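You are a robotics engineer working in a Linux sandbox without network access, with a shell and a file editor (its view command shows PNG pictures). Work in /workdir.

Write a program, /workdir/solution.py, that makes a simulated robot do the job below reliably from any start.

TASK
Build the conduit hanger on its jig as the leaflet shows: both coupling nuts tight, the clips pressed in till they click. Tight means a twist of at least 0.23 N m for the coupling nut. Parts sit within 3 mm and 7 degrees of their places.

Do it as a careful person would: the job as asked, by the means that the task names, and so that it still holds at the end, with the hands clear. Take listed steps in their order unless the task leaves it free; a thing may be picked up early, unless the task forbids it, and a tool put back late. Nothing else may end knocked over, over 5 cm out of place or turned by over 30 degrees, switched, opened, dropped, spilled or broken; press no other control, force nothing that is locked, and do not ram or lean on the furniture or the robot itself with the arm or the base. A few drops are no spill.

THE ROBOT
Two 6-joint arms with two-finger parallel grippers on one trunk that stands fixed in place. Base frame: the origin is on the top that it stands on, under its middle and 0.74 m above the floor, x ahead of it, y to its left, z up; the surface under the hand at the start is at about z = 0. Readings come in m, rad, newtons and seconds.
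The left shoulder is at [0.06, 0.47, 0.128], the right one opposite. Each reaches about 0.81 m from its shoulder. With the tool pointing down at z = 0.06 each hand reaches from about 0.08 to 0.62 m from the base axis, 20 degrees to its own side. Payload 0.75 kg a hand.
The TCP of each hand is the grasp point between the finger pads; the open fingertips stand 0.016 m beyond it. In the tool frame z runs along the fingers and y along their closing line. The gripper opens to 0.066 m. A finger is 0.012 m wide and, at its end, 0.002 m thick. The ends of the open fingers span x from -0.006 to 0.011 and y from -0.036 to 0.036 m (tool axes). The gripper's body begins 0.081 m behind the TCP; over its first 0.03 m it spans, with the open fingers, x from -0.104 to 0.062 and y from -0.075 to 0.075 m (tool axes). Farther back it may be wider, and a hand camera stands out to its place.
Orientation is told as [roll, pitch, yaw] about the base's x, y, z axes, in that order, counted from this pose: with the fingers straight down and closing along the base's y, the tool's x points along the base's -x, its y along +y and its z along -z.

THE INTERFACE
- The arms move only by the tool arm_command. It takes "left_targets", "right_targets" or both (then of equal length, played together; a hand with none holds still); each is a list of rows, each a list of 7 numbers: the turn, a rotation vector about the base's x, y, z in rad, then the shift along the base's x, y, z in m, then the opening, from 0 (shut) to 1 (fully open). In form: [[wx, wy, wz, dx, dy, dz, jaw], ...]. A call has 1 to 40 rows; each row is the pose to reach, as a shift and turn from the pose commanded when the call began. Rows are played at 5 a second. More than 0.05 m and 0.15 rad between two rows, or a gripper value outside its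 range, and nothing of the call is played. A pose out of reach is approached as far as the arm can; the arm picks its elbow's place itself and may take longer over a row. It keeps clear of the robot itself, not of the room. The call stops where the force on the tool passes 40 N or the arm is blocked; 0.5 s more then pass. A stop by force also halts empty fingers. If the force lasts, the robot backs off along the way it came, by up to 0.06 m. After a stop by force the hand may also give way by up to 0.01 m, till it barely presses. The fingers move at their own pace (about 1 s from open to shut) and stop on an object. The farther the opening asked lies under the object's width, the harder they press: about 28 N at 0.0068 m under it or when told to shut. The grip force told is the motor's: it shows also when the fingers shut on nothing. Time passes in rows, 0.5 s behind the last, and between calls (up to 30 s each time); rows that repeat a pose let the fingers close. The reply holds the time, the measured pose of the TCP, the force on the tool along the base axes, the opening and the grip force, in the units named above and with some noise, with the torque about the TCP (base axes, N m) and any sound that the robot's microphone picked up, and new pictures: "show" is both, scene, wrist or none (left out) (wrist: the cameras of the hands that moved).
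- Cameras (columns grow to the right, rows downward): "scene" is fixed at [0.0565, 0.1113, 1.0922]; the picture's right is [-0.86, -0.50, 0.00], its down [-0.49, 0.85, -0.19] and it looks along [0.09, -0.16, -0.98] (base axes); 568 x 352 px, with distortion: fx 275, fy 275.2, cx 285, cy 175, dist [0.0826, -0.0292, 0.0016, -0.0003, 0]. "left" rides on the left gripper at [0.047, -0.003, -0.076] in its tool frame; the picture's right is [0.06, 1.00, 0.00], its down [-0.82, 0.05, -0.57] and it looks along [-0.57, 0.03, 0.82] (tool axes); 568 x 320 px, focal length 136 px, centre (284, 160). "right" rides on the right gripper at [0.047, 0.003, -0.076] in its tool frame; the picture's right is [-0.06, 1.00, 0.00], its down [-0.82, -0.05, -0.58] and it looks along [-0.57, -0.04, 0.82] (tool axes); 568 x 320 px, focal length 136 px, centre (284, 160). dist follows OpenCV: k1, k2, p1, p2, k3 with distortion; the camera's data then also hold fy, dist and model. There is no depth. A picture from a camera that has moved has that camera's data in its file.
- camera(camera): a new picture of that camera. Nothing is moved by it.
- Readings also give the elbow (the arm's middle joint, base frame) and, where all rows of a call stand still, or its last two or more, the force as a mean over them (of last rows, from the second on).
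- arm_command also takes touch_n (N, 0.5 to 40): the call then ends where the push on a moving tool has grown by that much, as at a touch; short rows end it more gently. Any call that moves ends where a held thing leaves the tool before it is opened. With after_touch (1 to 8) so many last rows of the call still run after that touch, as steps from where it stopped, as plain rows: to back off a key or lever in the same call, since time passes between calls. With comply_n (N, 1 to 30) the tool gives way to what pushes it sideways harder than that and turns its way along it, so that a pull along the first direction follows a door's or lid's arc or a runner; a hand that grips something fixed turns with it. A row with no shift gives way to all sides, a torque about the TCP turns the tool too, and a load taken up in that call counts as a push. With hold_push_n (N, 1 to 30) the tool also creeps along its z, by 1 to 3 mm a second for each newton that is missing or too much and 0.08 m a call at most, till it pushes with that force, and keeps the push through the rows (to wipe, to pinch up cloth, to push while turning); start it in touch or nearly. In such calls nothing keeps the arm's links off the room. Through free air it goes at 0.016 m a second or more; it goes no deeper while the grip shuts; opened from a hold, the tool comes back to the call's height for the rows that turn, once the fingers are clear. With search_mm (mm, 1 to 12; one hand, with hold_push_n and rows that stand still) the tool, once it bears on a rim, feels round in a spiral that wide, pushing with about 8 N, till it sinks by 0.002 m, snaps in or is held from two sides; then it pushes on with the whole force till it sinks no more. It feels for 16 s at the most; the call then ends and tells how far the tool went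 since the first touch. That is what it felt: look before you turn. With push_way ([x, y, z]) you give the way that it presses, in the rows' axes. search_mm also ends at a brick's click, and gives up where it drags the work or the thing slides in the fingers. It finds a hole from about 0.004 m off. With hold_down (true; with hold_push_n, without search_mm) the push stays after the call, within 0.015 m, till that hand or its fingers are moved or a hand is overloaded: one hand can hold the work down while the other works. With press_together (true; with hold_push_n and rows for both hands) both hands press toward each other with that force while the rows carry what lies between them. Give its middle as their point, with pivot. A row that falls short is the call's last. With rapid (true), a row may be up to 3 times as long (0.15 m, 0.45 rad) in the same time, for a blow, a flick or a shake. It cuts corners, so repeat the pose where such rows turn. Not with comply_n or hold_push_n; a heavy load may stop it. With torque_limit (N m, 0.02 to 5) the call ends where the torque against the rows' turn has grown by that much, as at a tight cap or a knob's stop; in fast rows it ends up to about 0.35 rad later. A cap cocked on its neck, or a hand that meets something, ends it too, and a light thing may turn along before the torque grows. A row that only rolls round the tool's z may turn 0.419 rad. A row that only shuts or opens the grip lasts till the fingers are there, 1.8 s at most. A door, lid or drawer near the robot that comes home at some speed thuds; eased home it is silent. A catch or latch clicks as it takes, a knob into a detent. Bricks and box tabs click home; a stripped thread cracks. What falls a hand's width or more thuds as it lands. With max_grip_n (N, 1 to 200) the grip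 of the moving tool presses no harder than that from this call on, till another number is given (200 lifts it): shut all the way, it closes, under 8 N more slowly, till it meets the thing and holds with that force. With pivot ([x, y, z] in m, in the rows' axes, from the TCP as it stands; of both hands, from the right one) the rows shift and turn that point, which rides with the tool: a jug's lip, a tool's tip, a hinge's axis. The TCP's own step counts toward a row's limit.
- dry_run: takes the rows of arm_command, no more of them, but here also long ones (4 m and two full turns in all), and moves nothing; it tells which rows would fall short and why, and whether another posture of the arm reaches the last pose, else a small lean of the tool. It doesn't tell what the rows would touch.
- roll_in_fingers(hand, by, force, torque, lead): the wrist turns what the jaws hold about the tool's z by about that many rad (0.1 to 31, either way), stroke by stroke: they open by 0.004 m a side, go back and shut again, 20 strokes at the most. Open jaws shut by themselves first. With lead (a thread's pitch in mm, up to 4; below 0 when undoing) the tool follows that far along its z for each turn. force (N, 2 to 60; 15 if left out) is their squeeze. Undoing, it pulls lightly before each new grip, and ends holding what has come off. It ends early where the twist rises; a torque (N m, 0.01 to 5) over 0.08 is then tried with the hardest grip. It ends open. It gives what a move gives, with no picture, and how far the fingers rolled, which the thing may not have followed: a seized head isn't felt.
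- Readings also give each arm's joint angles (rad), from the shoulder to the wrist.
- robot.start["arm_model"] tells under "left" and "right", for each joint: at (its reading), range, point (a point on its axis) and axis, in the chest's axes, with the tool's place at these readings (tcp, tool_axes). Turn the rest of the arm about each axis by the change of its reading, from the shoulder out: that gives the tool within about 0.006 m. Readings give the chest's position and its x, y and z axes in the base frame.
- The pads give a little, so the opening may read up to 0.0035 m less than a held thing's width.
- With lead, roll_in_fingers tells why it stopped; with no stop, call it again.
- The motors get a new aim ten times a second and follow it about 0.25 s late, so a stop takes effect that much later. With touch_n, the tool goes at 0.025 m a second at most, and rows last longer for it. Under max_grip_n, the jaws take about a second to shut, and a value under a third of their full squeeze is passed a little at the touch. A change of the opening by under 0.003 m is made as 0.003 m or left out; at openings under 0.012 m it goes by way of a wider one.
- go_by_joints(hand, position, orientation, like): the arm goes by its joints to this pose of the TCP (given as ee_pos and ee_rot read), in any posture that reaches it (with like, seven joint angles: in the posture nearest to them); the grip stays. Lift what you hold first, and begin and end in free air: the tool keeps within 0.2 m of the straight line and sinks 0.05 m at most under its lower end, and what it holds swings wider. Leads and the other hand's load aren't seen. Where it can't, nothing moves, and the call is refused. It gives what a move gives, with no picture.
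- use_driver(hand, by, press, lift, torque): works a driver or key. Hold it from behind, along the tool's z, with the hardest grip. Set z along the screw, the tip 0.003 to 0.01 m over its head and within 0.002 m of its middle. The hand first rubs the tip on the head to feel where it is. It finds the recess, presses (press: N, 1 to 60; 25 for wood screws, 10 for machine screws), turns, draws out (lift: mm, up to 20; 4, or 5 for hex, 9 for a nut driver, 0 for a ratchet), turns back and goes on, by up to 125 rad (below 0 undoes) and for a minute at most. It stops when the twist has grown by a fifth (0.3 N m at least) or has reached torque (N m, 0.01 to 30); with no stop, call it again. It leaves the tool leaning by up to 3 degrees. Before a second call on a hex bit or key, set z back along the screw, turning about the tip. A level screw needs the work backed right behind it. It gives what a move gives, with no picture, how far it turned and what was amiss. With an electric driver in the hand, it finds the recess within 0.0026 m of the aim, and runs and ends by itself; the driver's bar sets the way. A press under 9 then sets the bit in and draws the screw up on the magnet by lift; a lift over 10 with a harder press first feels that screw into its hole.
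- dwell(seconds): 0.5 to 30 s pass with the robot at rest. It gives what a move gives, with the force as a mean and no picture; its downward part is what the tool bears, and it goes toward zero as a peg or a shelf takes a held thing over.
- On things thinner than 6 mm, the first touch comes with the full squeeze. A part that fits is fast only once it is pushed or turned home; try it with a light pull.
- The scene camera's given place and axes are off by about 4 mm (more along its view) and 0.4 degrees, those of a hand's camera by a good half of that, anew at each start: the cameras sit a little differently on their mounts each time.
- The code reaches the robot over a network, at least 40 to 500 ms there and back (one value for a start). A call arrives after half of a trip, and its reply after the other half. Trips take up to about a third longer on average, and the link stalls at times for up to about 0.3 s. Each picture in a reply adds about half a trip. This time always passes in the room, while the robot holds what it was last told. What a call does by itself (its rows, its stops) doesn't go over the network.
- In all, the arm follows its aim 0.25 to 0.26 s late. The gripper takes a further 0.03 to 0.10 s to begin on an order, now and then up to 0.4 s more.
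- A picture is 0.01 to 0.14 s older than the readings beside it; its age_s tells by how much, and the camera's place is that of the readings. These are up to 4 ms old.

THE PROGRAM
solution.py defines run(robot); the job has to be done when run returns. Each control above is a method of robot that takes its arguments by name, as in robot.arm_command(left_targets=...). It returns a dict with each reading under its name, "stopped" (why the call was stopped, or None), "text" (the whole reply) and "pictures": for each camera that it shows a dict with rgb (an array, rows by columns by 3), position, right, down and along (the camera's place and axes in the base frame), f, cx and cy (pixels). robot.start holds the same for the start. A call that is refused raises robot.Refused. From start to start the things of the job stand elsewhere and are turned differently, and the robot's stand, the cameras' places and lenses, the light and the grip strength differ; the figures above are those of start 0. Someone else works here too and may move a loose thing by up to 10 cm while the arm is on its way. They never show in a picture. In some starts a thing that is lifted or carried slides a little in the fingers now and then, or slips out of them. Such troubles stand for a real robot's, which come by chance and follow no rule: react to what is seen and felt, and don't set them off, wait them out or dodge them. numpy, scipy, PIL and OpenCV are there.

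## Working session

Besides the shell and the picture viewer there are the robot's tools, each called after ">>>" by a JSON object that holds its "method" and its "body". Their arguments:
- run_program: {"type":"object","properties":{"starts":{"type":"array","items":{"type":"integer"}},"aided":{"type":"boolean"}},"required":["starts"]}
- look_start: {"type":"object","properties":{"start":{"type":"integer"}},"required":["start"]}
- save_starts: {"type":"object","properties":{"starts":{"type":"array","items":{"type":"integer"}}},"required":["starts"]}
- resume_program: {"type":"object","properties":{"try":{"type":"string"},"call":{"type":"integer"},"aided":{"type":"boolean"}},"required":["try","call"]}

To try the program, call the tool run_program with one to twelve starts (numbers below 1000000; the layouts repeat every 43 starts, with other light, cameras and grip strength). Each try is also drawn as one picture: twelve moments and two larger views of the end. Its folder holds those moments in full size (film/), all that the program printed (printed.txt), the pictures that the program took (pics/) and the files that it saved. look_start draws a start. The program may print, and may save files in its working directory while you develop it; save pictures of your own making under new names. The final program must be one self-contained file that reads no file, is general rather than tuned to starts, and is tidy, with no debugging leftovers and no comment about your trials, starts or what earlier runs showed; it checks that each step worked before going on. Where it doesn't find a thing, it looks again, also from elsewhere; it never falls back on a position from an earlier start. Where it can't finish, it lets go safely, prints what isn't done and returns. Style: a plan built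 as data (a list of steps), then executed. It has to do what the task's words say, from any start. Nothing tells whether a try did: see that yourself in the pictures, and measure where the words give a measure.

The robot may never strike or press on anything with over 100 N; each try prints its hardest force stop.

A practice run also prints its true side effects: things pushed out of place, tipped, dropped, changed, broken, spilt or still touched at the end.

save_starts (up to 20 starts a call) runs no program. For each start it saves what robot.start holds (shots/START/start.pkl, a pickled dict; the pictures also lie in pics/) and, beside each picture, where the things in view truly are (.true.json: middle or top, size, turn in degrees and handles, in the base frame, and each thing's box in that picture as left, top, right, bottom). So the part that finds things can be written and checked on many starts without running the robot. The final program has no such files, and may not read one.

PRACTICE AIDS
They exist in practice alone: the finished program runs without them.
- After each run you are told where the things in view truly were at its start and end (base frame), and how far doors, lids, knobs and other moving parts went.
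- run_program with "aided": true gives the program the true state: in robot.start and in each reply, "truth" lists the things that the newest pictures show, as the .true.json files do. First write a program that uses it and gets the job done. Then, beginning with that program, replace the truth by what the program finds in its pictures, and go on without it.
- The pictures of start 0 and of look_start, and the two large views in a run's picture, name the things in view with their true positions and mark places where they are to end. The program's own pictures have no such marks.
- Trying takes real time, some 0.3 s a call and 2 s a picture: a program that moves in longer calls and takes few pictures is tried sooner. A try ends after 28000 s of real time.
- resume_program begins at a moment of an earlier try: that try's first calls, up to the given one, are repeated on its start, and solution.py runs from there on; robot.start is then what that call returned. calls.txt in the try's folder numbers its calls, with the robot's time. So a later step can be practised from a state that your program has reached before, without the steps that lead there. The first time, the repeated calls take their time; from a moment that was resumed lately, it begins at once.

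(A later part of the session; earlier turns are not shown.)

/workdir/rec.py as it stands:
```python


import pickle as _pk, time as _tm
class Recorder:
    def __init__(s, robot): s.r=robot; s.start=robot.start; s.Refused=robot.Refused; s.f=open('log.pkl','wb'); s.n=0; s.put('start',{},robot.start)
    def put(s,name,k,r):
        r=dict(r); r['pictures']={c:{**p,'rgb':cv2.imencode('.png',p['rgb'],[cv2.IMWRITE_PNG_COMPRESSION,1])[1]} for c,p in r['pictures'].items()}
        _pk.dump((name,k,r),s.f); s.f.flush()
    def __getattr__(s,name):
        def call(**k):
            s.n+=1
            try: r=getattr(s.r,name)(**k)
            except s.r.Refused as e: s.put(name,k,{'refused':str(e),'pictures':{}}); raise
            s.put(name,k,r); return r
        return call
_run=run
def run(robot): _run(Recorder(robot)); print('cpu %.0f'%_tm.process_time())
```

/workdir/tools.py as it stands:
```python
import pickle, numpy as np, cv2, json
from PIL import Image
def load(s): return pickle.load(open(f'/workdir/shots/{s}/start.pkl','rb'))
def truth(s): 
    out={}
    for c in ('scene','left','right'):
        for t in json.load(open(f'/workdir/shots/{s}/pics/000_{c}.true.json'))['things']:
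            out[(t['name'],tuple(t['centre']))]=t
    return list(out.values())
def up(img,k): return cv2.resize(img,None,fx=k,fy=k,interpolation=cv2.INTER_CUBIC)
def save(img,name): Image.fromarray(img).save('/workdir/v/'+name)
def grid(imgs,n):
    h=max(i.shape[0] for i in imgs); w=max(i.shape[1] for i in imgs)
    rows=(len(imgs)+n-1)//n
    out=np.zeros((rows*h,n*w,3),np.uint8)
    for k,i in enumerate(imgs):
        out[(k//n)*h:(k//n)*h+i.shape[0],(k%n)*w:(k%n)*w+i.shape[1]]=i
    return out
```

>>> {"method": "run_program", "body": {"starts": [0], "aided": true}}

```text
start 0: the program ran to its end; ended at 90 s after 34 calls; force stops 0; side effects: none; picture: runs/014_start0/film.png
truly, at the start (base frame, m): slotted strut middle [0.131, 0.088, 0.011], turned -98.0 degrees; hex bolt middle [0.309, 0.42, 0.024], turned 68.0 degrees; square washer middle [0.391, 0.319, 0.017], turned -112.0 degrees; saddle washer middle [0.262, 0.332, 0.008], turned 40.0 degrees; hex bolt middle [0.211, 0.431, 0.024], turned 157.0 degrees; square washer middle [0.364, 0.252, 0.017], turned -112.0 degrees; saddle washer middle [0.396, 0.126, 0.008], turned -161.0 degrees; coupling nut middle [0.269, -0.42, 0.009], turned -135.0 degrees; coupling nut middle [0.407, 0.057, 0.009], turned -84.0 degrees; small conduit clip middle [0.186, -0.386, 0.011], turned -65.0 degrees; large conduit clip middle [0.424, -0.301, 0.014], turned 132.0 degrees; large conduit clip middle [0.484, -0.204, 0.016], turned 31.0 degrees; small conduit clip middle [0.283, -0.204, 0.011], turned -102.0 degrees; washer holder middle [0.378, 0.286, 0.007], turned -112.0 degrees; clip holder middle [0.35, -0.25, 0.008], turned -90.0 degrees; conduit hanger leaflet middle [0.606, 0.087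, 0.133], turned -93.0 degrees
truly, at the end (base frame, m): slotted strut middle [0.131, 0.088, 0.011], turned -98.0 degrees; hex bolt middle [0.28, 0.175, 0.042], turned 29.0 degrees; square washer middle [0.391, 0.319, 0.017], turned -112.0 degrees; saddle washer middle [0.262, 0.332, 0.008], turned 40.0 degrees; hex bolt middle [0.211, 0.431, 0.024], turned 157.0 degrees; square washer middle [0.28, 0.174, 0.027], turned -90.0 degrees; saddle washer middle [0.396, 0.126, 0.008], turned -161.0 degrees; coupling nut middle [0.269, -0.42, 0.009], turned -135.0 degrees; coupling nut middle [0.407, 0.057, 0.009], turned -84.0 degrees; small conduit clip middle [0.186, -0.386, 0.011], turned -65.0 degrees; large conduit clip middle [0.424, -0.301, 0.014], turned 132.0 degrees; large conduit clip middle [0.484, -0.204, 0.016], turned 31.0 degrees; small conduit clip middle [0.283, -0.204, 0.011], turned -102.0 degrees; washer holder middle [0.378, 0.286, 0.007], turned -112.0 degrees; clip holder middle [0.35, -0.25, 0.008], turned -90.0 degrees; conduit hanger leaflet middle [0.606, 0.087, 0.133], turned -93.0 degrees
first 0.7228105144855348
0.68 482 [-6.8 -0.592 -0.9 -2.3 3.7 -0.7] [11.0 22.0 5.5 2.9 3.6 2.6]
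0.73 361 [1.8 -1.0 1.4 0.429 0.456 -0.7] [9.7 15.5 6.1 1.8 2.3 1.8]
0.80 269 [0.35 -0.0368 0.509 -0.391 0.8 -0.00195] [7.1 8.4 4.0 1.2 1.9 2.2]
0.79 328 [0.318 0.234 0.418 0.366 -0.7 0.142] [5.6 4.7 2.7 1.9 1.1 0.7]
0.71 266 [1.0 -0.564 -0.139 0.379 0.222 -0.000867] [6.0 5.4 2.8 0.9 0.8 0.7]
skip 0
0.65 695 [1.8 0.8 0.0597 -0.439 0.0871 0.0699] [3.5 4.9 2.6 0.6 0.6 0.561]
[-2.9 4.0 -11.6 -14.1 4.5 -33.0 0.418 2.3 -0.7 -1.0 1.7 -0.192 0.0194 0.013] [29.3 5.9 6.7 2.7 3.8 9.4 2.6 2.5 4.0 0.487 0.533 0.8 0.7 1.0] [280.2 46.7]
pick bolt 0.60 [0.523 -0.224 -3.5 2.2 -3.3 0.0111]
  miss [-3.4 -0.8 4.0 0.0864 0.038 0.0539]
  gap 0.008 28.4
  held 0.62 53 [-4.3 -19.5 2.2 0.359 -0.221 -0.069] [16.5 10.6 30.8 0.335 0.276 0.7] [0.311 0.416 0.0727]
   truth [0.309, 0.419, 0.073] 67.0 0
  hover 0.66 0.72 [-2.0 -1.5 1.0 -0.7 -0.7 24.4] [-0.13 0.0162 -0.123]
  hover 0.68 0.62 [-3.4 -3.0 2.2 -0.383 -0.6 9.8] [-0.0667 0.149 -0.216]
  hover 0.69 0.65 [0.172 -0.497 -6.6 -0.141 0.206 7.5] [-0.0375 -0.00181 -0.178]
  in [-3.9 -3.5 -0.9 0.208 0.0742 -0.341] [0.3, -0.6, 10.1]
   truth [0.28, 0.175, 0.042] 29.0 1
   truth [0.28, 0.175, 0.042] 29.0 0
pick square washer 0.59 [0.0671 0.217 -13.3 1.5 -3.7 -0.104]
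  miss [-2.7 -0.6 -5.2 0.0249 1.0 0.41]
  gap 0.0403 27.8
  held 0.75 158 [-0.365 -12.4 3.9 -0.192 -0.041 -0.434] [15.3 12.2 5.6 0.144 0.11 0.304] [0.365 0.249 0.0659]
   truth [0.364, 0.253, 0.067] -112.0 0
  hover 0.63 0.65 [0.6 13.5 1.8 -0.364 0.0173 57.3] [-0.186 -0.0603 -0.0881]
  hover 0.63 0.52 [2.5 7.8 2.6 -0.442 0.325 42.3] [-0.234 0.129 -0.166]
  hover 0.67 0.51 [-0.419 2.6 3.3 -1.1 0.7 42.0] [-0.108 0.00256 -0.167]
  in [-5.4 -2.7 -3.5 -0.000109 -0.8 0.5] [-0.6, 1.1, 11.1]
   truth [0.28, 0.174, 0.03] -90.0 1
   truth [0.28, 0.174, 0.027] -90.0 0
cpu 7
```

```bash
cd /workdir && ls && wc -l src/*.py exp.py rec.py dev.py
```

```text
arm0.py
armx.py
ba.py
ba0.pkl
body.pkl
cal0.pkl
cal10.pkl
cal3.pkl
cal8.pkl
dev.py
exp.py
jigs.pkl
kin.py
o1.txt
o2.txt
pics
rec.py
runs
shots
solution.py
src
start0
t1.py
t10.py
t2.py
t3.py
t4.py
t5.py
t6.py
t7.py
t8.py
t9.py
tools.py
v
vis0.py
  145 src/a_geometry.py
  125 src/b_shapes.py
  217 src/c_vision.py
  175 src/d_arm.py
   62 exp.py
   17 rec.py
   34 dev.py
  775 total
```

```bash
cd /workdir && cat src/a_geometry.py src/b_shapes.py
```

```text
"""Builds the conduit hanger on its jig with two arms, guided by the hand cameras."""
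import heapq
import itertools

import cv2
import numpy as np
from scipy import ndimage
from scipy.optimize import least_squares
from scipy.spatial import cKDTree
from scipy.spatial.transform import Rotation

MM = 1e-3
DEG = np.pi / 180
UP = np.array([0.0, 0.0, 1.0])


class Trouble(Exception):
    """A step did not work out; the caller may look again and retry."""


# ---------------------------------------------------------------- rigid motions

def rot_x(a):
    c, s = np.cos(a), np.sin(a)
    return np.array([[1, 0, 0], [0, c, -s], [0, s, c]])


def rot_y(a):
    c, s = np.cos(a), np.sin(a)
    return np.array([[c, 0, s], [0, 1, 0], [-s, 0, c]])


def rot_z(a):
    c, s = np.cos(a), np.sin(a)
    return np.array([[c, -s, 0], [s, c, 0], [0, 0, 1]])


def frame(turn=None, place=(0, 0, 0)):
    T = np.eye(4)
    if turn is not None:
        T[:3, :3] = turn
    T[:3, 3] = place
    return T


def shift(x=0.0, y=0.0, z=0.0):
    return frame(None, (x, y, z))


def inverse(T):
    return frame(T[:3, :3].T, -T[:3, :3].T @ T[:3, 3])


def carry(T, points):
    return np.asarray(points) @ T[:3, :3].T + T[:3, 3]


def nudged(T, step):
    """T turned about its own origin by step[:3] and shifted by step[3:], both in the outer axes."""
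    return frame(Rotation.from_rotvec(step[:3]).as_matrix() @ T[:3, :3], T[:3, 3] + step[3:])


def step_to(A, B):
    """The step that nudges B onto A."""
    return np.r_[Rotation.from_matrix(A[:3, :3] @ B[:3, :3].T).as_rotvec(), A[:3, 3] - B[:3, 3]]


def wrapped(angle, period=2 * np.pi):
    return (angle + period / 2) % period - period / 2


def length(v):
    return float(np.linalg.norm(v))


FINGERS_DOWN = np.diag([-1.0, 1.0, -1.0])


def tool_pose(place, yaw=0.0, pitch=0.0, roll=0.0):
    return frame(rot_z(yaw) @ rot_y(pitch) @ rot_x(roll) @ FINGERS_DOWN, place)


# ---------------------------------------------------------------- kinematics

SIDE = {'left': 1, 'right': -1}
UPPER_ARM, FOREARM, HAND = np.array([0.0596, 0.0, 0.3]), 0.3, 0.1998


def shoulder(side):
    return np.array([0.06, 0.47 * SIDE[side], 0.128])


def chain(q, side):
    """The tool's pose, and a point on and the direction of each joint's axis."""
    base = rot_z(q[0])
    upper = base @ rot_y(q[1])
    fore = upper @ rot_y(q[2])
    rolled = fore @ rot_z(q[3])
    bent = rolled @ rot_y(q[4])
    start = shoulder(side)
    elbow = start + upper @ UPPER_ARM
    wrist = elbow + fore[:, 2] * FOREARM
    points = np.array([start, start, elbow, wrist, wrist, wrist])
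    axes = np.array([UP, base[:, 1], base[:, 1], fore[:, 2], rolled[:, 1], bent[:, 2]])
    return frame(bent @ rot_z(q[5]), wrist + bent[:, 2] * HAND), points, axes


def forward(q, side):
    return chain(q, side)[0]


def jacobian(q, side, point=None):
    T, points, axes = chain(q, side)
    return np.vstack([axes.T, np.cross(axes, (T[:3, 3] if point is None else point) - points).T])


def joints_for(T, side):
    """Joint angles for a pose or a stack of poses, elbow up; NaN where the arm is too short."""
    turn = T[..., :3, :3]
    wrist = T[..., :3, 3] - turn[..., 2] * HAND - shoulder(side)
    out, span = np.hypot(wrist[..., 0], wrist[..., 1]), length(UPPER_ARM)
    crook = np.arctan2(UPPER_ARM[0], UPPER_ARM[2])
    with np.errstate(invalid='ignore'):
        bend = np.arccos((out ** 2 + wrist[..., 2] ** 2 - span ** 2 - FOREARM ** 2) / (2 * span * FOREARM))
    q0 = np.arctan2(wrist[..., 1], wrist[..., 0])
    q1 = np.arctan2(out, wrist[..., 2]) - np.arctan2(FOREARM * np.sin(bend), span + FOREARM * np.cos(bend)) - crook
    q2 = bend + crook
    c, s, ce, se = (v[..., None] for v in (np.cos(q0), np.sin(q0), np.cos(q1 + q2), np.sin(q1 + q2)))
    ahead = c * turn[..., 0, :] + s * turn[..., 1, :]
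    x, y = ce * ahead - se * turn[..., 2, :], c * turn[..., 1, :] - s * turn[..., 0, :]
    z = se * ahead + ce * turn[..., 2, :]
    return np.stack([q0, q1, q2, np.arctan2(y[..., 2], x[..., 2]), np.arccos(np.clip(z[..., 2], -1, 1)),
                     np.arctan2(z[..., 1], -z[..., 0])], -1)


def gravity_torques(q, side):
    """Roughly what the arm's own weight asks of each joint, in N m."""
    T, points, axes = chain(q, side)
    masses = [(1, 1.0, (points[0] + points[2]) / 2), (2, 1.0, (points[2] + points[3]) / 2),
              (5, 0.9, points[3] + 0.07 * T[:3, 2] - 0.015 * T[:3, 0])]
    torques = np.zeros(6)
    for last, mass, centre in masses:
        arm = centre - points
        torques[:last + 1] += (9.8 * mass * (arm[:, 0] * axes[:, 1] - arm[:, 1] * axes[:, 0]))[:last + 1]
    return torques


# ---------------------------------------------------------------- shapes (outlines in mm)

def rectangle(width, depth, x=0.0, y=0.0):
    return np.array([[-width, -depth], [width, -depth], [width, depth], [-width, depth]]) / 2 + [x, y]


def arc(radius, angles, x=0.0, y=0.0):
    return np.c_[radius * np.cos(angles) + x, radius * np.sin(angles) + y]


def circle(diameter, x=0.0):
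    return arc(diameter / 2, np.arange(16) * np.pi / 8, x)


def hexagon(across_flats):
    return arc(across_flats / np.sqrt(3), (np.arange(6) + 0.5) * np.pi / 3)


SIDEWAYS = frame(rot_x(np.pi / 2))


class Prism:
    """An outline with holes, drawn out along the z of its own axes."""

    def __init__(self, outline, low, high, holes=(), axes=np.eye(4)):
        loops = [np.asarray(outline) * MM] + [np.asarray(hole)[::-1] * MM for hole in holes]
        self.corners = np.vstack(loops)
        self.sides = np.vstack([np.roll(loop, -1, 0) - loop for loop in loops])
        self.sides_before = np.vstack([loop - np.roll(loop, 1, 0) for loop in loops])
        self.low, self.high, self.axes, self.back = low * MM, high * MM, axes, inverse(axes)
        self.rings = [carry(axes, np.c_[loops[0], np.full(len(loops[0]), z)]) for z in (self.low, self.high)]

    def edges(self):
        """Each edge as its start, its run and the normals of its two faces."""
        for corner, side, before in zip(self.corners, self.sides, self.sides_before):
            out, out_before = (np.r_[s[1], -s[0], 0] / length(s) for s in (side, before))
            for start, *ways in ((np.r_[corner, self.high], np.r_[side, 0], UP, out),
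                                 (np.r_[corner, self.low], np.r_[side, 0], -UP, out),
                                 (np.r_[corner, self.low], UP * (self.high - self.low), out_before, out)):
                yield carry(self.axes, start), *(self.axes[:3, :3] @ way for way in ways)

    def contains(self, points):
        p = carry(self.back, points)
        with np.errstate(all='ignore'):
            share = (p[:, 1:2] - self.corners[:, 1]) / self.sides[:, 1]
            crossed = (share >= 0) & (share < 1) & (self.corners[:, 0] + share * self.sides[:, 0] > p[:, :1])
        return (crossed.sum(1) % 2 == 1) & (p[:, 2] > self.low) & (p[:, 2] < self.high)

    def hit(self, origin, rays):
        """How many ray lengths lie between the origin and the prism; infinite for a miss."""
        o, d = carry(self.back, origin), rays @ self.back[:3, :3].T
        e, w = self.sides, self.corners - o[:2]
        with np.errstate(all='ignore'):
            det = d[:, :1] * e[:, 1] - d[:, 1:2] * e[:, 0]
            t = (w[:, 0] * e[:, 1] - w[:, 1] * e[:, 0]) / det
            share = (w[:, 0] * d[:, 1:2] - w[:, 1] * d[:, :1]) / det
            crossed, z = (share >= 0) & (share < 1), o[2] + t * d[:, 2:]
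            first = np.where(crossed & (t > 0) & (z >= self.low) & (z <= self.high), t, np.inf).min(1)
            for level in (self.low, self.high):
                cap = (level - o[2]) / d[:, 2]
                inside = (crossed & (t > cap[:, None])).sum(1) % 2 == 1
                first = np.where(inside & (cap > 0) & (cap < first), cap, first)
        return first


class Solid:
    """A union of prisms in one colour class, with points about 1 mm apart along its true edges."""

    def __init__(self, ink, *prisms):
        self.ink, self.prisms = ink, prisms
        rows = []
        for start, run, n1, n2 in itertools.chain(*(prism.edges() for prism in prisms)):
            count = max(1, round(length(run) / MM))
            rows += [(start + run * (k + 0.5) / count, run / count, n1, n2) for k in range(count)]
        points, runs, n1, n2 = np.array(rows).transpose(1, 0, 2)
        across = np.cross(runs, n1) / np.linalg.norm(runs, axis=1, keepdims=True)
        filled = sum(self.contains(points + 0.1 * MM * (np.cos(a) * n1 + np.sin(a) * across)) * 1
                     for a in (np.arange(8) + 0.5) * np.pi / 4)
        blunt = (n1 * n2).sum(1) > 0.8
        real = np.where(blunt, filled < 6, (filled != 4) & (filled != 8))
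        self.points, self.runs, self.n1, self.n2 = points[real], runs[real], n1[real], n2[real]
        self.sharp, self.rank = ~blunt[real], np.arange(real.sum()) * 0.6180340 % 1
        self.corners = np.vstack([ring for prism in prisms for ring in prism.rings])
        self.centre = (self.corners.min(0) + self.corners.max(0)) / 2
        self.radius = np.linalg.norm(self.corners - self.centre, axis=1).max()

    def contains(self, points):
        return np.any([prism.contains(points) for prism in self.prisms], 0)

    def hit(self, origin, rays):
        to_centre = self.centre - origin
        along = rays @ to_centre / np.linalg.norm(rays, axis=1)
        near = np.nonzero(to_centre @ to_centre - along ** 2 < self.radius ** 2)[0]
        first = np.full(len(rays), np.inf)
        if len(near):
            first[near] = np.min([prism.hit(origin, rays[near]) for prism in self.prisms], 0)
        return first


def clip_solid(ink, inner, outer, middle, sweep=120):
    angles = np.radians(np.linspace(-90 - sweep, -90 + sweep, 11))
    ring = np.vstack([arc(outer, angles, 0, middle), arc(inner, angles[::-1], 0, middle)])
    foot = np.array([[-10.5, 0], [10.5, 0], [12.5, 2], [12.5, 9], [-12.5, 9], [-12.5, 2]])
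    return Solid(ink, Prism(ring, -11, 11, axes=SIDEWAYS), Prism(rectangle(30, 22), 9, 13),
                 Prism(foot, -6, 6, axes=SIDEWAYS))


BOARD_TOP, TRAY_FLOOR, TRAY_RIM, HALF_SPAN = 18 * MM, 24.4 * MM, 27.9 * MM, 125 * MM
POCKET = Solid('dark', Prism(rectangle(51, 51), 18, 27.9, [rectangle(45, 45)]),
               Prism(rectangle(45, 45), 18, 24.4, [hexagon(18)]))
BOARD = Solid(None, Prism(rectangle(320, 80), 0, 18))
SOLIDS = {
    'bolt': Solid('metal', Prism(hexagon(17), 0, 6.4), Prism(circle(10), 6.4, 48)),
    'square washer': Solid('yellow', Prism(rectangle(41, 41), 0, 6, [circle(11.4)])),
    'strut': Solid('metal', Prism(rectangle(300, 41), 19, 21, [circle(11.5, x) for x in (-125, 125)]
                                  + [rectangle(26.9, 13.7, x) for x in (-75, -25, 25, 75)]),
                   *[Prism(rectangle(300, 2, 0, y), 0, 19) for y in (-19.5, 19.5)]),
    'saddle washer': Solid('green', Prism(rectangle(40, 52), 10.6, 16, [circle(11.4)]),
                           *[Prism(rectangle(40, 4.5, 0, y), 0, 10.6) for y in (-23.75, 23.75)]),
    'coupling nut': Solid('metal', Prism(hexagon(17), 0, 30, [circle(10)])),
    'small clip': clip_solid('blue', 11.5, 15.5, 28),
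    'large clip': clip_solid('orange', 15, 19, 31.5),
}
```

```bash
cd /workdir && cat src/c_vision.py src/d_arm.py
```

```text
# ---------------------------------------------------------------- pictures

FINGER_OUTLINE = np.array([[0, -1, 18], [10, -1, 16], [10, -3, 16], [20, -28, -37], [27, -8, -45], [27, -60, -45],
                           [29, -200, -52], [0, -200, -70], [-13, -5, -71], [-22, -6, -57]]) * MM


def soft(x):
    return 1 / (1 + np.exp(-np.clip(x, -20, 20)))


INKS = {
    'green': lambda red, blue, light: soft((-red - 0.33) / 0.06) * soft((0.4 - blue) / 0.08),
    'blue': lambda red, blue, light: soft((blue - 0.55) / 0.08) * soft((-red - 0.2) / 0.08),
    'orange': lambda red, blue, light: soft((red - 0.32 + 0.05 * np.minimum(light, 0)) / 0.05),
    'yellow': lambda red, blue, light: (soft((-blue - 0.42 + 0.55 * np.minimum(light, 0.3)) / 0.07)
                                        * soft((0.24 - red) / 0.04)),
    'dark': lambda red, blue, light: (np.maximum(soft((-light - 0.4) / 0.08) * soft((blue - red - 0.1) / 0.05),
                                                 soft((-light - 1.4) / 0.15))
                                      * soft((red + 0.38) / 0.05) * soft((0.4 - red) / 0.05)),
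    'metal': lambda red, blue, light: (soft((blue - red - 0.17) / 0.04) * soft((red + 0.36) / 0.05)
                                       * soft((0.5 - blue) / 0.05) * soft((light + 1) / 0.15)),
}


class Picture:
    """A hand camera's picture, with the camera's pose and a mask of what the fingers leave in view."""

    def __init__(self, shot, tool, mount, gap):
        self.rgb, self.focal, self.middle = shot['rgb'], shot['f'], np.array([shot['cx'], shot['cy']]) - 0.5
        self.size = np.array(self.rgb.shape[1::-1])
        self.pose = tool @ mount
        fingers = np.zeros(self.rgb.shape[:2], np.uint8)
        for way in (1, -1):
            corners = self.pixels(carry(inverse(mount), (FINGER_OUTLINE - [0, gap / 2, 0]) * [1, way, 1]))
            for patch in ([0, 1, 2, 3, 4, 9], [4, 5, 6, 7, 8, 9]):
                cv2.fillConvexPoly(fingers, cv2.convexHull(corners[patch].round().astype(np.int32)), 1)
        self.free = cv2.dilate(fingers, cv2.getStructuringElement(cv2.MORPH_ELLIPSE, (7, 7))) == 0
        colours = self.rgb[:170:2, ::2][self.free[:170:2, ::2]] + 8.0
        warmth = np.log(colours[:, 0] / colours[:, 2])
        wooden = (colours[:, 1] > 88) & (warmth > 0.15) & (warmth < 0.65)
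        self.wood = np.median(colours[wooden] if wooden.any() else colours, 0).astype(np.float32)
        self.inks = {}

    def pixels(self, points):
        return points[..., :2] / np.maximum(points[..., 2:], 1e-3) * self.focal + self.middle

    def project(self, world_points):
        return self.pixels(carry(inverse(self.pose), world_points))

    def rays(self, pixels):
        return np.c_[(pixels - self.middle) / self.focal, np.ones(len(pixels))]

    def on_level(self, pixels, height):
        """Where these pixels' rays meet a level plane; far away where they do not."""
        rays = self.rays(np.reshape(pixels, (-1, 2))) @ self.pose[:3, :3].T
        return self.pose[:3, 3] + rays * ((height - self.pose[2, 3]) / np.minimum(rays[:, 2], -1e-3))[:, None]

    def shows(self, pixels, border=3):
        inside = ((pixels > border) & (pixels < self.size - 1 - border)).all(1)
        column, row = np.clip(pixels.round(), 0, self.size - 1).astype(int).T
        return inside & self.free[row, column]

    def tints(self):
        """Redness, blueness and lightness as log ratios to the table's wood."""
        logs = np.log((cv2.GaussianBlur(self.rgb.astype(np.float32), (0, 0), 0.6) + 8) / self.wood)
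        return logs[..., 0] - logs[..., 1], logs[..., 2] - logs[..., 1], logs[..., 1]

    def ink(self, name):
        if name not in self.inks:
            self.inks[name] = (INKS[name](*self.tints()) * 255).astype(np.uint8)
        return self.inks[name]


def sampled(image, pixels):
    return cv2.remap(image, pixels.astype(np.float32), None, cv2.INTER_CUBIC,
                     borderMode=cv2.BORDER_REPLICATE).astype(np.float32)


def first_hits(items, rays):
    """Distances along camera rays to solids posed in the camera's axes."""
    first = np.full(len(rays), np.inf)
    for solid, pose in items:
        back = inverse(pose)
        first = np.minimum(first, solid.hit(back[:3, 3], rays @ back[:3, :3].T))
    return first


def visible_edges(picture, item, scene, spacing=2.0):
    """Edge points of one solid in the camera's axes, their normals in the picture, and the side that it fills."""
    solid, pose = item
    to_eye = inverse(pose)[:3, 3] - solid.points
    faces1, faces2 = (to_eye * solid.n1).sum(1) > 0, (to_eye * solid.n2).sum(1) > 0
    chosen = np.nonzero((faces1 != faces2) | (faces1 & solid.sharp))[0]
    points = carry(pose, solid.points[chosen])
    pixels = picture.pixels(points)
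    runs = picture.pixels(points + solid.runs[chosen] @ pose[:3, :3].T) - pixels
    span = np.linalg.norm(runs, axis=1)
    keep = (points[:, 2] > 0.02) & (solid.rank[chosen] < span / spacing) & picture.shows(pixels)
    points, pixels, normals = points[keep], pixels[keep], runs[keep, ::-1] * [1, -1] / span[keep, None]
    keep = first_hits(scene, points) > 1 - 0.5 * MM / np.linalg.norm(points, axis=1)
    points, pixels, normals = points[keep], pixels[keep], normals[keep]
    filled = []
    for way in (-0.8, 0.8):
        rays = picture.rays(pixels + way * normals)
        own = first_hits([item], rays)
        filled.append(np.isfinite(own) * 1.0)
    return points, normals, filled[0] - filled[1]


class Evidence:
    """For each visible edge point of some solids: how it moves with their pose, and the picture across it."""

    STEP = 0.5

    def __init__(self, pictures, members, pose, others, spread):
        found = []
        for picture in pictures:
            back = inverse(picture.pose)
            items = [(solid, back @ pose @ offset) for solid, offset in members]
            scene = items + [(solid, back @ place) for solid, place in others]
            edges = [visible_edges(picture, item, scene) for item in items]
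            points, normals, sides = (np.concatenate(column) for column in zip(*edges))
            if len(points) > 3:
                pull = np.c_[normals, -(normals * points[:, :2]).sum(1) / points[:, 2]] * picture.focal / points[:, 2:]
                pull = pull @ picture.pose[:3, :3].T
                slopes = np.c_[np.cross(carry(picture.pose, points) - pose[:3, 3], pull), pull]
                inks = np.concatenate([[solid.ink] * len(edge[0]) for (solid, _), edge in zip(members, edges)])
                found.append((picture, picture.pixels(points), normals, sides, inks, slopes))
        self.count = sum(len(entry[1]) for entry in found)
        if self.count:
            self.slopes = np.vstack([entry[5] for entry in found])
            self.outer = np.concatenate([entry[3] for entry in found]) != 0
            self.doubt = np.sqrt(np.percentile(((self.slopes @ spread) * self.slopes).sum(1), 90))
            self.reach = np.clip(np.ceil(2.5 * self.doubt), 2, 14)
            self.offsets = np.arange(-self.reach, self.reach + 0.1, self.STEP)
            columns = zip(*(self.profiles(*entry[:5]) for entry in found))
            self.contrast, self.strength, self.weight = (np.concatenate(column) for column in columns)

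    def profiles(self, picture, pixels, normals, sides, inks):
        offsets = np.arange(-self.reach - 1.5, self.reach + 1.6, self.STEP)
        lines = pixels[:, None] + normals[:, None] * offsets[:, None]
        along = (normals[:, ::-1] * [1, -1])[:, None]
        colours = sum(sampled(picture.rgb, lines + k * along) for k in (-1, 0, 1)) / 3
        contrast = np.linalg.norm(colours[:, 4:-2] - colours[:, 2:-4], axis=2)
        strength = contrast ** 2 / (contrast ** 2 + 18 ** 2)
        for name in set(inks):
            rows = (inks == name) & (sides != 0)
            if rows.any():
                ink = sampled(picture.ink(name), lines[rows]) / 255
                fall = (ink[:, :-6] - ink[:, 6:]) * sides[rows, None]
                strength[rows] *= np.clip(0.6 + fall, 0.3, 1) if name == 'metal' else np.clip(0.15 + fall, 0.05, 1)
        strength *= picture.shows(lines[:, 3:-3].reshape(-1, 2), 0).reshape(strength.shape)
        distance, index = cKDTree(pixels).query(pixels, 8, distance_upper_bound=3.2)
        index = index.clip(0, len(pixels) - 1)
        apart = abs(((pixels[index] - pixels[:, None]) * normals[:, None]).sum(2))
        parallel = abs((normals[index] * normals[:, None]).sum(2)) > 0.9
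        crowded = (np.isfinite(distance) & parallel & (apart > 0.5) & (apart < 2.2)).any(1)
        return contrast, strength, np.where(sides != 0, np.where(crowded, 0.5, 1.0), np.where(crowded, 0.05, 0.4))

    def search(self, home, spread, rng):
        """The step that lays most edge points on edges of the picture, by narrowing random trials."""
        stiffness, mean, cover = np.linalg.inv(spread), home, spread * 1.5
        rows = rng.permutation(self.count)[:300]
        for blur in (self.doubt / 2.5, self.doubt / 4, self.doubt / 8, 0.3, 0.2):
            gain = ndimage.gaussian_filter1d(self.strength[rows], max(blur, 0.2) / self.STEP, axis=1, mode='constant')
            gain = np.pad(gain * (self.weight[rows, None] * (1 + blur) * self.count / len(rows)), ((0, 0), (1, 1)))
            steps = mean + rng.normal(size=(700, 6)) @ np.linalg.cholesky(cover).T
            cells = ((steps @ self.slopes[rows].T + self.reach) / self.STEP + 1.5).astype(int).clip(0, gain.shape[1] - 1)
            merit = gain[np.arange(len(rows)), cells].sum(1) - (((steps - home) @ stiffness) * (steps - home)).sum(1)
            best = steps[np.argsort(-merit)[:25]]
            mean, cover = best[:8].mean(0), np.cov(best.T) + 0.15 * cover
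        return mean

    def settle(self, home, spread):
        """Least squares onto the nearest edges: the step, its information and the share of edges that agree."""
        c, rows = self.contrast, np.arange(self.count)
        peak = np.pad((c[:, 1:-1] >= c[:, :-2]) & (c[:, 1:-1] > c[:, 2:]), ((0, 0), (1, 1)))
        k = (self.strength * peak * np.exp(-0.5 * (self.offsets / 1.1) ** 2)).argmax(1).clip(1, c.shape[1] - 2)
        before, top, after = c[rows, k - 1], c[rows, k], c[rows, k + 1]
        seen = self.offsets[k] + self.STEP * np.clip((before - after) / np.minimum(2 * (before - 2 * top + after), -1e-6),
                                                     -0.5, 0.5)
        trust, stiffness, step = self.strength[rows, k] * peak[rows, k], np.linalg.inv(spread), np.zeros(6)
        for width in (1.0, 0.6, 0.45, 0.45):
            agree = trust / (1 + ((seen - self.slopes @ step) / width) ** 2)
            weights = agree * self.weight / 0.7 ** 2
            information = self.slopes.T @ (self.slopes * weights[:, None])
            step = np.linalg.solve(information + stiffness, self.slopes.T @ (weights * seen) + stiffness @ home)
        return step, information, (agree * self.weight).sum() / self.weight.sum()


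class Fit:
    """The pose of a rigid group of solids that best matches the pictures, near a guess with a given spread."""

    def __init__(self, pictures, members, guess, spread, others=()):
        self.pose, self.information, self.support, self.count = guess, np.zeros((6, 6)), 0.0, 0
        rng, window = np.random.default_rng(0), spread
        for stage in range(4):
            evidence = Evidence(pictures, members, self.pose, others, window)
            if evidence.count < 8:
                self.support = 0.0
                break
            home = step_to(guess, self.pose)
            if stage < 2 and evidence.doubt > 0.7:
                step = evidence.search(home if stage == 0 else np.zeros(6), window, rng)
                window = window * min(0.5, max(0.25, 0.6 / evidence.doubt)) ** 2
            else:
                step, self.information, self.support = evidence.settle(home, spread)
                self.count, window = evidence.count, window * 1e-2
            self.pose = nudged(self.pose, step)
        self.spread = np.linalg.inv(self.information + np.linalg.inv(spread))


def spread_of(tilt, turn, slide, rise):
    """A covariance from doubts in degrees and millimetres."""
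    return np.diag(np.r_[np.array([tilt, tilt, turn]) * DEG, np.array([slide, slide, rise]) * MM] ** 2)


# ---------------------------------------------------------------- one arm

FULL_GAP = 66 * MM
AIM_NOISE = np.array([1.0, 1.2, 1.6, 2.5, 2.5, 3.0]) * 1e-3
ERROR_DOUBT = np.r_[[0.035] * 3, [0.05] * 3, [0.004] * 3, [1.6 * MM] * 3, 0.001, 0.001]
POSTURE_DOUBT = spread_of(0.1, 0.1, 0.4, 0.4)


class Arm:
    """Moves one arm in true coordinates, making up for its joints' friction and for the errors of its readings."""

    def __init__(self, robot, side):
        self.robot, self.side = robot, side
        self.errors = np.zeros(len(ERROR_DOUBT))
        self.extra_lead, self.opening, self.held, self.aim = np.zeros((2, 6)), FULL_GAP, None, None
        self.take(robot.start)
        shot = robot.start['pictures'][side]
        axes = Rotation.from_matrix(np.array([shot['right'], shot['down'], shot['along']]).T).as_matrix()
        self.told_mount = inverse(forward(self.q, side)) @ frame(axes, shot['position'])

    def take(self, reply):
        """Keep a reply's readings; the tool's pose is read more finely than the joints, so it sharpens them."""
        self.reply, self.gap, flip = reply, reply[self.side + '_finger_gap'], -SIDE[self.side]
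        q = np.array(reply[self.side + '_joint angles'])[[0, 1, 3, 4, 5, 6]] * [flip, 1, 1, flip, 1, flip]
        read = frame(Rotation.from_euler('xyz', reply[self.side + '_ee_rot']).as_matrix() @ FINGERS_DOWN,
                     reply[self.side + '_ee_pos'])
        weights = np.array([1, 1, 1, 10, 10, 10.0])
        self.q = q + np.linalg.lstsq(np.vstack([jacobian(q, self.side) * weights[:, None], np.eye(6)]),
                                     np.r_[step_to(read, forward(q, self.side)) * weights, np.zeros(6)], rcond=None)[0]

    def offsets(self, q, errors):
        return errors[:6] + np.r_[0, errors[12:], 0, 0, 0] * (gravity_torques(q, self.side) - [0, 6, 4, 0, 0, 0])

    def tool_at(self, q, errors):
        return forward(q + self.offsets(q, errors), self.side)

    def mount(self, errors):
        return nudged(self.told_mount, errors[6:12])

    @property
    def pose(self):
        return self.tool_at(self.q, self.errors)

    def joints(self, pose):
        q = joints_for(pose, self.side)
        return q - self.offsets(q, self.errors)

    def leads(self, q):
        """How far the aim must lie ahead of each joint to move it down (first row) or up (second row)."""
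        g = gravity_torques(q, self.side)
        sag = np.array([0, -3.5 - 2.3 * g[1], -1.5 * g[2], -10 * g[3], -5 * g[4], 0])
        friction = np.array([1.8, 7.5 + 1.35 * abs(g[1]), 6.0, 1.5, 3.0, 1.5])
        return np.array([sag - friction, sag + friction]) * 1e-3 + self.extra_lead

    def anchor(self):
        """Make the commanded pose known, in free air."""
        self.aim = self.q + self.leads(self.q).mean(0)
        pose = forward(self.aim, self.side)
        turn = Rotation.from_matrix(pose[:3, :3] @ FINGERS_DOWN).as_euler('xyz')
        self.take(self.robot.go_by_joints(hand=self.side, position=list(pose[:3, 3]), orientation=list(turn)))

    def play(self, aims, **options):
        """Command these joint aims, one row each, or more where they lie too far apart."""
        poses = [forward(self.aim, self.side)]
        for before, after in zip([self.aim] + aims, aims):
            step = step_to(forward(after, self.side), poses[-1])
            count = int(max(length(step[:3]) / 0.14, length(step[3:]) / 0.045)) + 1
            poses += [forward(before + (after - before) * (k + 1) / count, self.side) for k in range(count)]
        for first in range(0, len(poses) - 1, 40):
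            rows = [[*step_to(pose, poses[first]), self.opening / FULL_GAP] for pose in poses[first + 1:first + 41]]
            last = first + 41 >= len(poses)
            self.take(self.robot.arm_command(**{self.side + '_targets': rows}, **(options if last else {})))
            if self.reply['stopped'] or 'out of reach' in self.reply['text']:
                self.aim = self.q.copy()
                return False
        self.aim = aims[-1]
        return True

    def follow(self, path, rest=3, learn=True, **options):
        """Run through joint targets with the aim led by what friction and weight need; learn from the miss."""
        aims, before, lead, ways = [], self.q, self.aim - self.q, np.zeros(6, int)
        for q in path:
            moving, leads = abs(q - before) > 0.15 * AIM_NOISE, self.leads(q)
            ways = np.where(moving, np.sign(q - before), ways).astype(int)
            lead = np.where(ways > 0, leads[1], np.where(ways < 0, leads[0], np.clip(lead, *np.sort(leads, 0))))
            aims.append(q + lead)
            before = np.where(moving, q, before)
        done = self.play(aims + aims[-1:] * rest, **options)
        if done and learn and rest > 1:
            miss = (path[-1] - self.q) * (ways != 0)
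            sure = miss ** 2 / (miss ** 2 + (2.5 * AIM_NOISE) ** 2)
            for row, way in enumerate((-1, 1)):
                self.extra_lead[row] += miss * np.where(ways == way, 0.25 + 0.65 * sure, 0.1 + 0.6 * sure)
        return done

    def line(self, goal, start=None, pace=20 * MM):
        """Joint targets along the straight way to a pose."""
        start = self.pose if start is None else start
        step = step_to(goal, start)
        count = int(max(length(step[3:]) / pace, length(step[:3]) / 0.1)) + 1
        path = [self.joints(nudged(start, step * (k + 1) / count)) for k in range(count)]
        if np.isnan(path).any():
            raise Trouble('a straight move leaves the reach')
        return path

    def swing(self, start, goal):
        """Joint targets along the straight way in joint space."""
        poses = [forward(start + (goal - start) * t, self.side) for t in np.linspace(0, 1, 9)]
        steps = np.array([step_to(b, a) for a, b in zip(poses, poses[1:])])
        count = int(8 * max(np.linalg.norm(steps[:, :3], axis=1).max() / 0.13,
                            np.linalg.norm(steps[:, 3:], axis=1).max() / 0.038)) + 1
        return [start + (goal - start) * (k + 1) / count for k in range(count)]

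    def set_jaws(self, opening, **options):
        self.opening = float(np.clip(opening, 0, FULL_GAP))
        self.play([self.aim], **options)

    def picture(self):
        """What the hand's camera shows now; the last reply's picture serves if it has one."""
        shot = self.reply['pictures'].get(self.side)
        if shot is None:
            self.play([self.aim], show='wrist')
            shot = self.reply['pictures'][self.side]
        return Picture(shot, self.pose, self.mount(self.errors), self.gap)


class Calibration:
    """Finds both arms' reading errors and the jig's place from the jig's poses as the cameras saw them."""

    def __init__(self, arms, jig):
        self.arms, self.first_jig, self.sightings = list(arms), jig, []
        self.doubt = np.r_[ERROR_DOUBT, ERROR_DOUBT, 0.1, 0.03, 0.03]
        self.values, self.spread, self.jig = np.zeros(len(self.doubt)), np.diag(self.doubt ** 2), jig

    def errors(self, values, arm):
        return values[:-3].reshape(2, -1)[self.arms.index(arm)]

    def jig_at(self, values):
        return nudged(self.first_jig, np.r_[0, 0, values[-3:], 0])

    def in_camera(self, values, arm, q):
        errors = self.errors(values, arm)
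        return inverse(arm.tool_at(q, errors) @ arm.mount(errors)) @ self.jig_at(values)

    def expected_spread(self, arm, picture, point):
        """How far the jig may seem displaced from here, as a step about the given point."""
        def seen(values):
            return picture.pose @ self.in_camera(values, arm, arm.q) @ inverse(self.jig) @ shift(*point)
        slopes = np.array([step_to(seen(self.values + d), seen(self.values)) / 1e-5
                           for d in np.eye(len(self.values)) * 1e-5]).T
        return slopes @ self.spread @ slopes.T + posture_spread(picture, point)

    def add(self, arm, picture, fit, offset):
        """Take in a fit of something that sits at this offset on the jig."""
        unsure = np.linalg.inv(fit.information + np.eye(6)) * 2 + posture_spread(picture, fit.pose[:3, 3])
        self.sightings.append((arm, arm.q, picture.pose, fit.pose, offset, np.linalg.cholesky(np.linalg.inv(unsure)).T))

        def misfit(values):
            misses = [weight @ step_to(camera @ self.in_camera(values, who, q) @ place, seen)
                      for who, q, camera, seen, place, weight in self.sightings]
            return np.r_[np.concatenate([m / (1 + m @ m / 60) ** 0.25 for m in misses]), values / self.doubt]
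        result = least_squares(misfit, self.values, x_scale=self.doubt, max_nfev=6)
        self.values, self.spread = result.x, np.linalg.inv(result.jac.T @ result.jac)
        self.jig = self.jig_at(self.values)
        for each in self.arms:
            each.errors = self.errors(self.values, each)


def posture_spread(picture, point):
    """The camera's own unsteadiness, as a step about a point that it looks at."""
    lever = np.eye(6)
    lever[3:, :3] = np.cross(np.eye(3), point - picture.pose[:3, 3]).T
    return lever @ POSTURE_DOUBT @ lever.T
```

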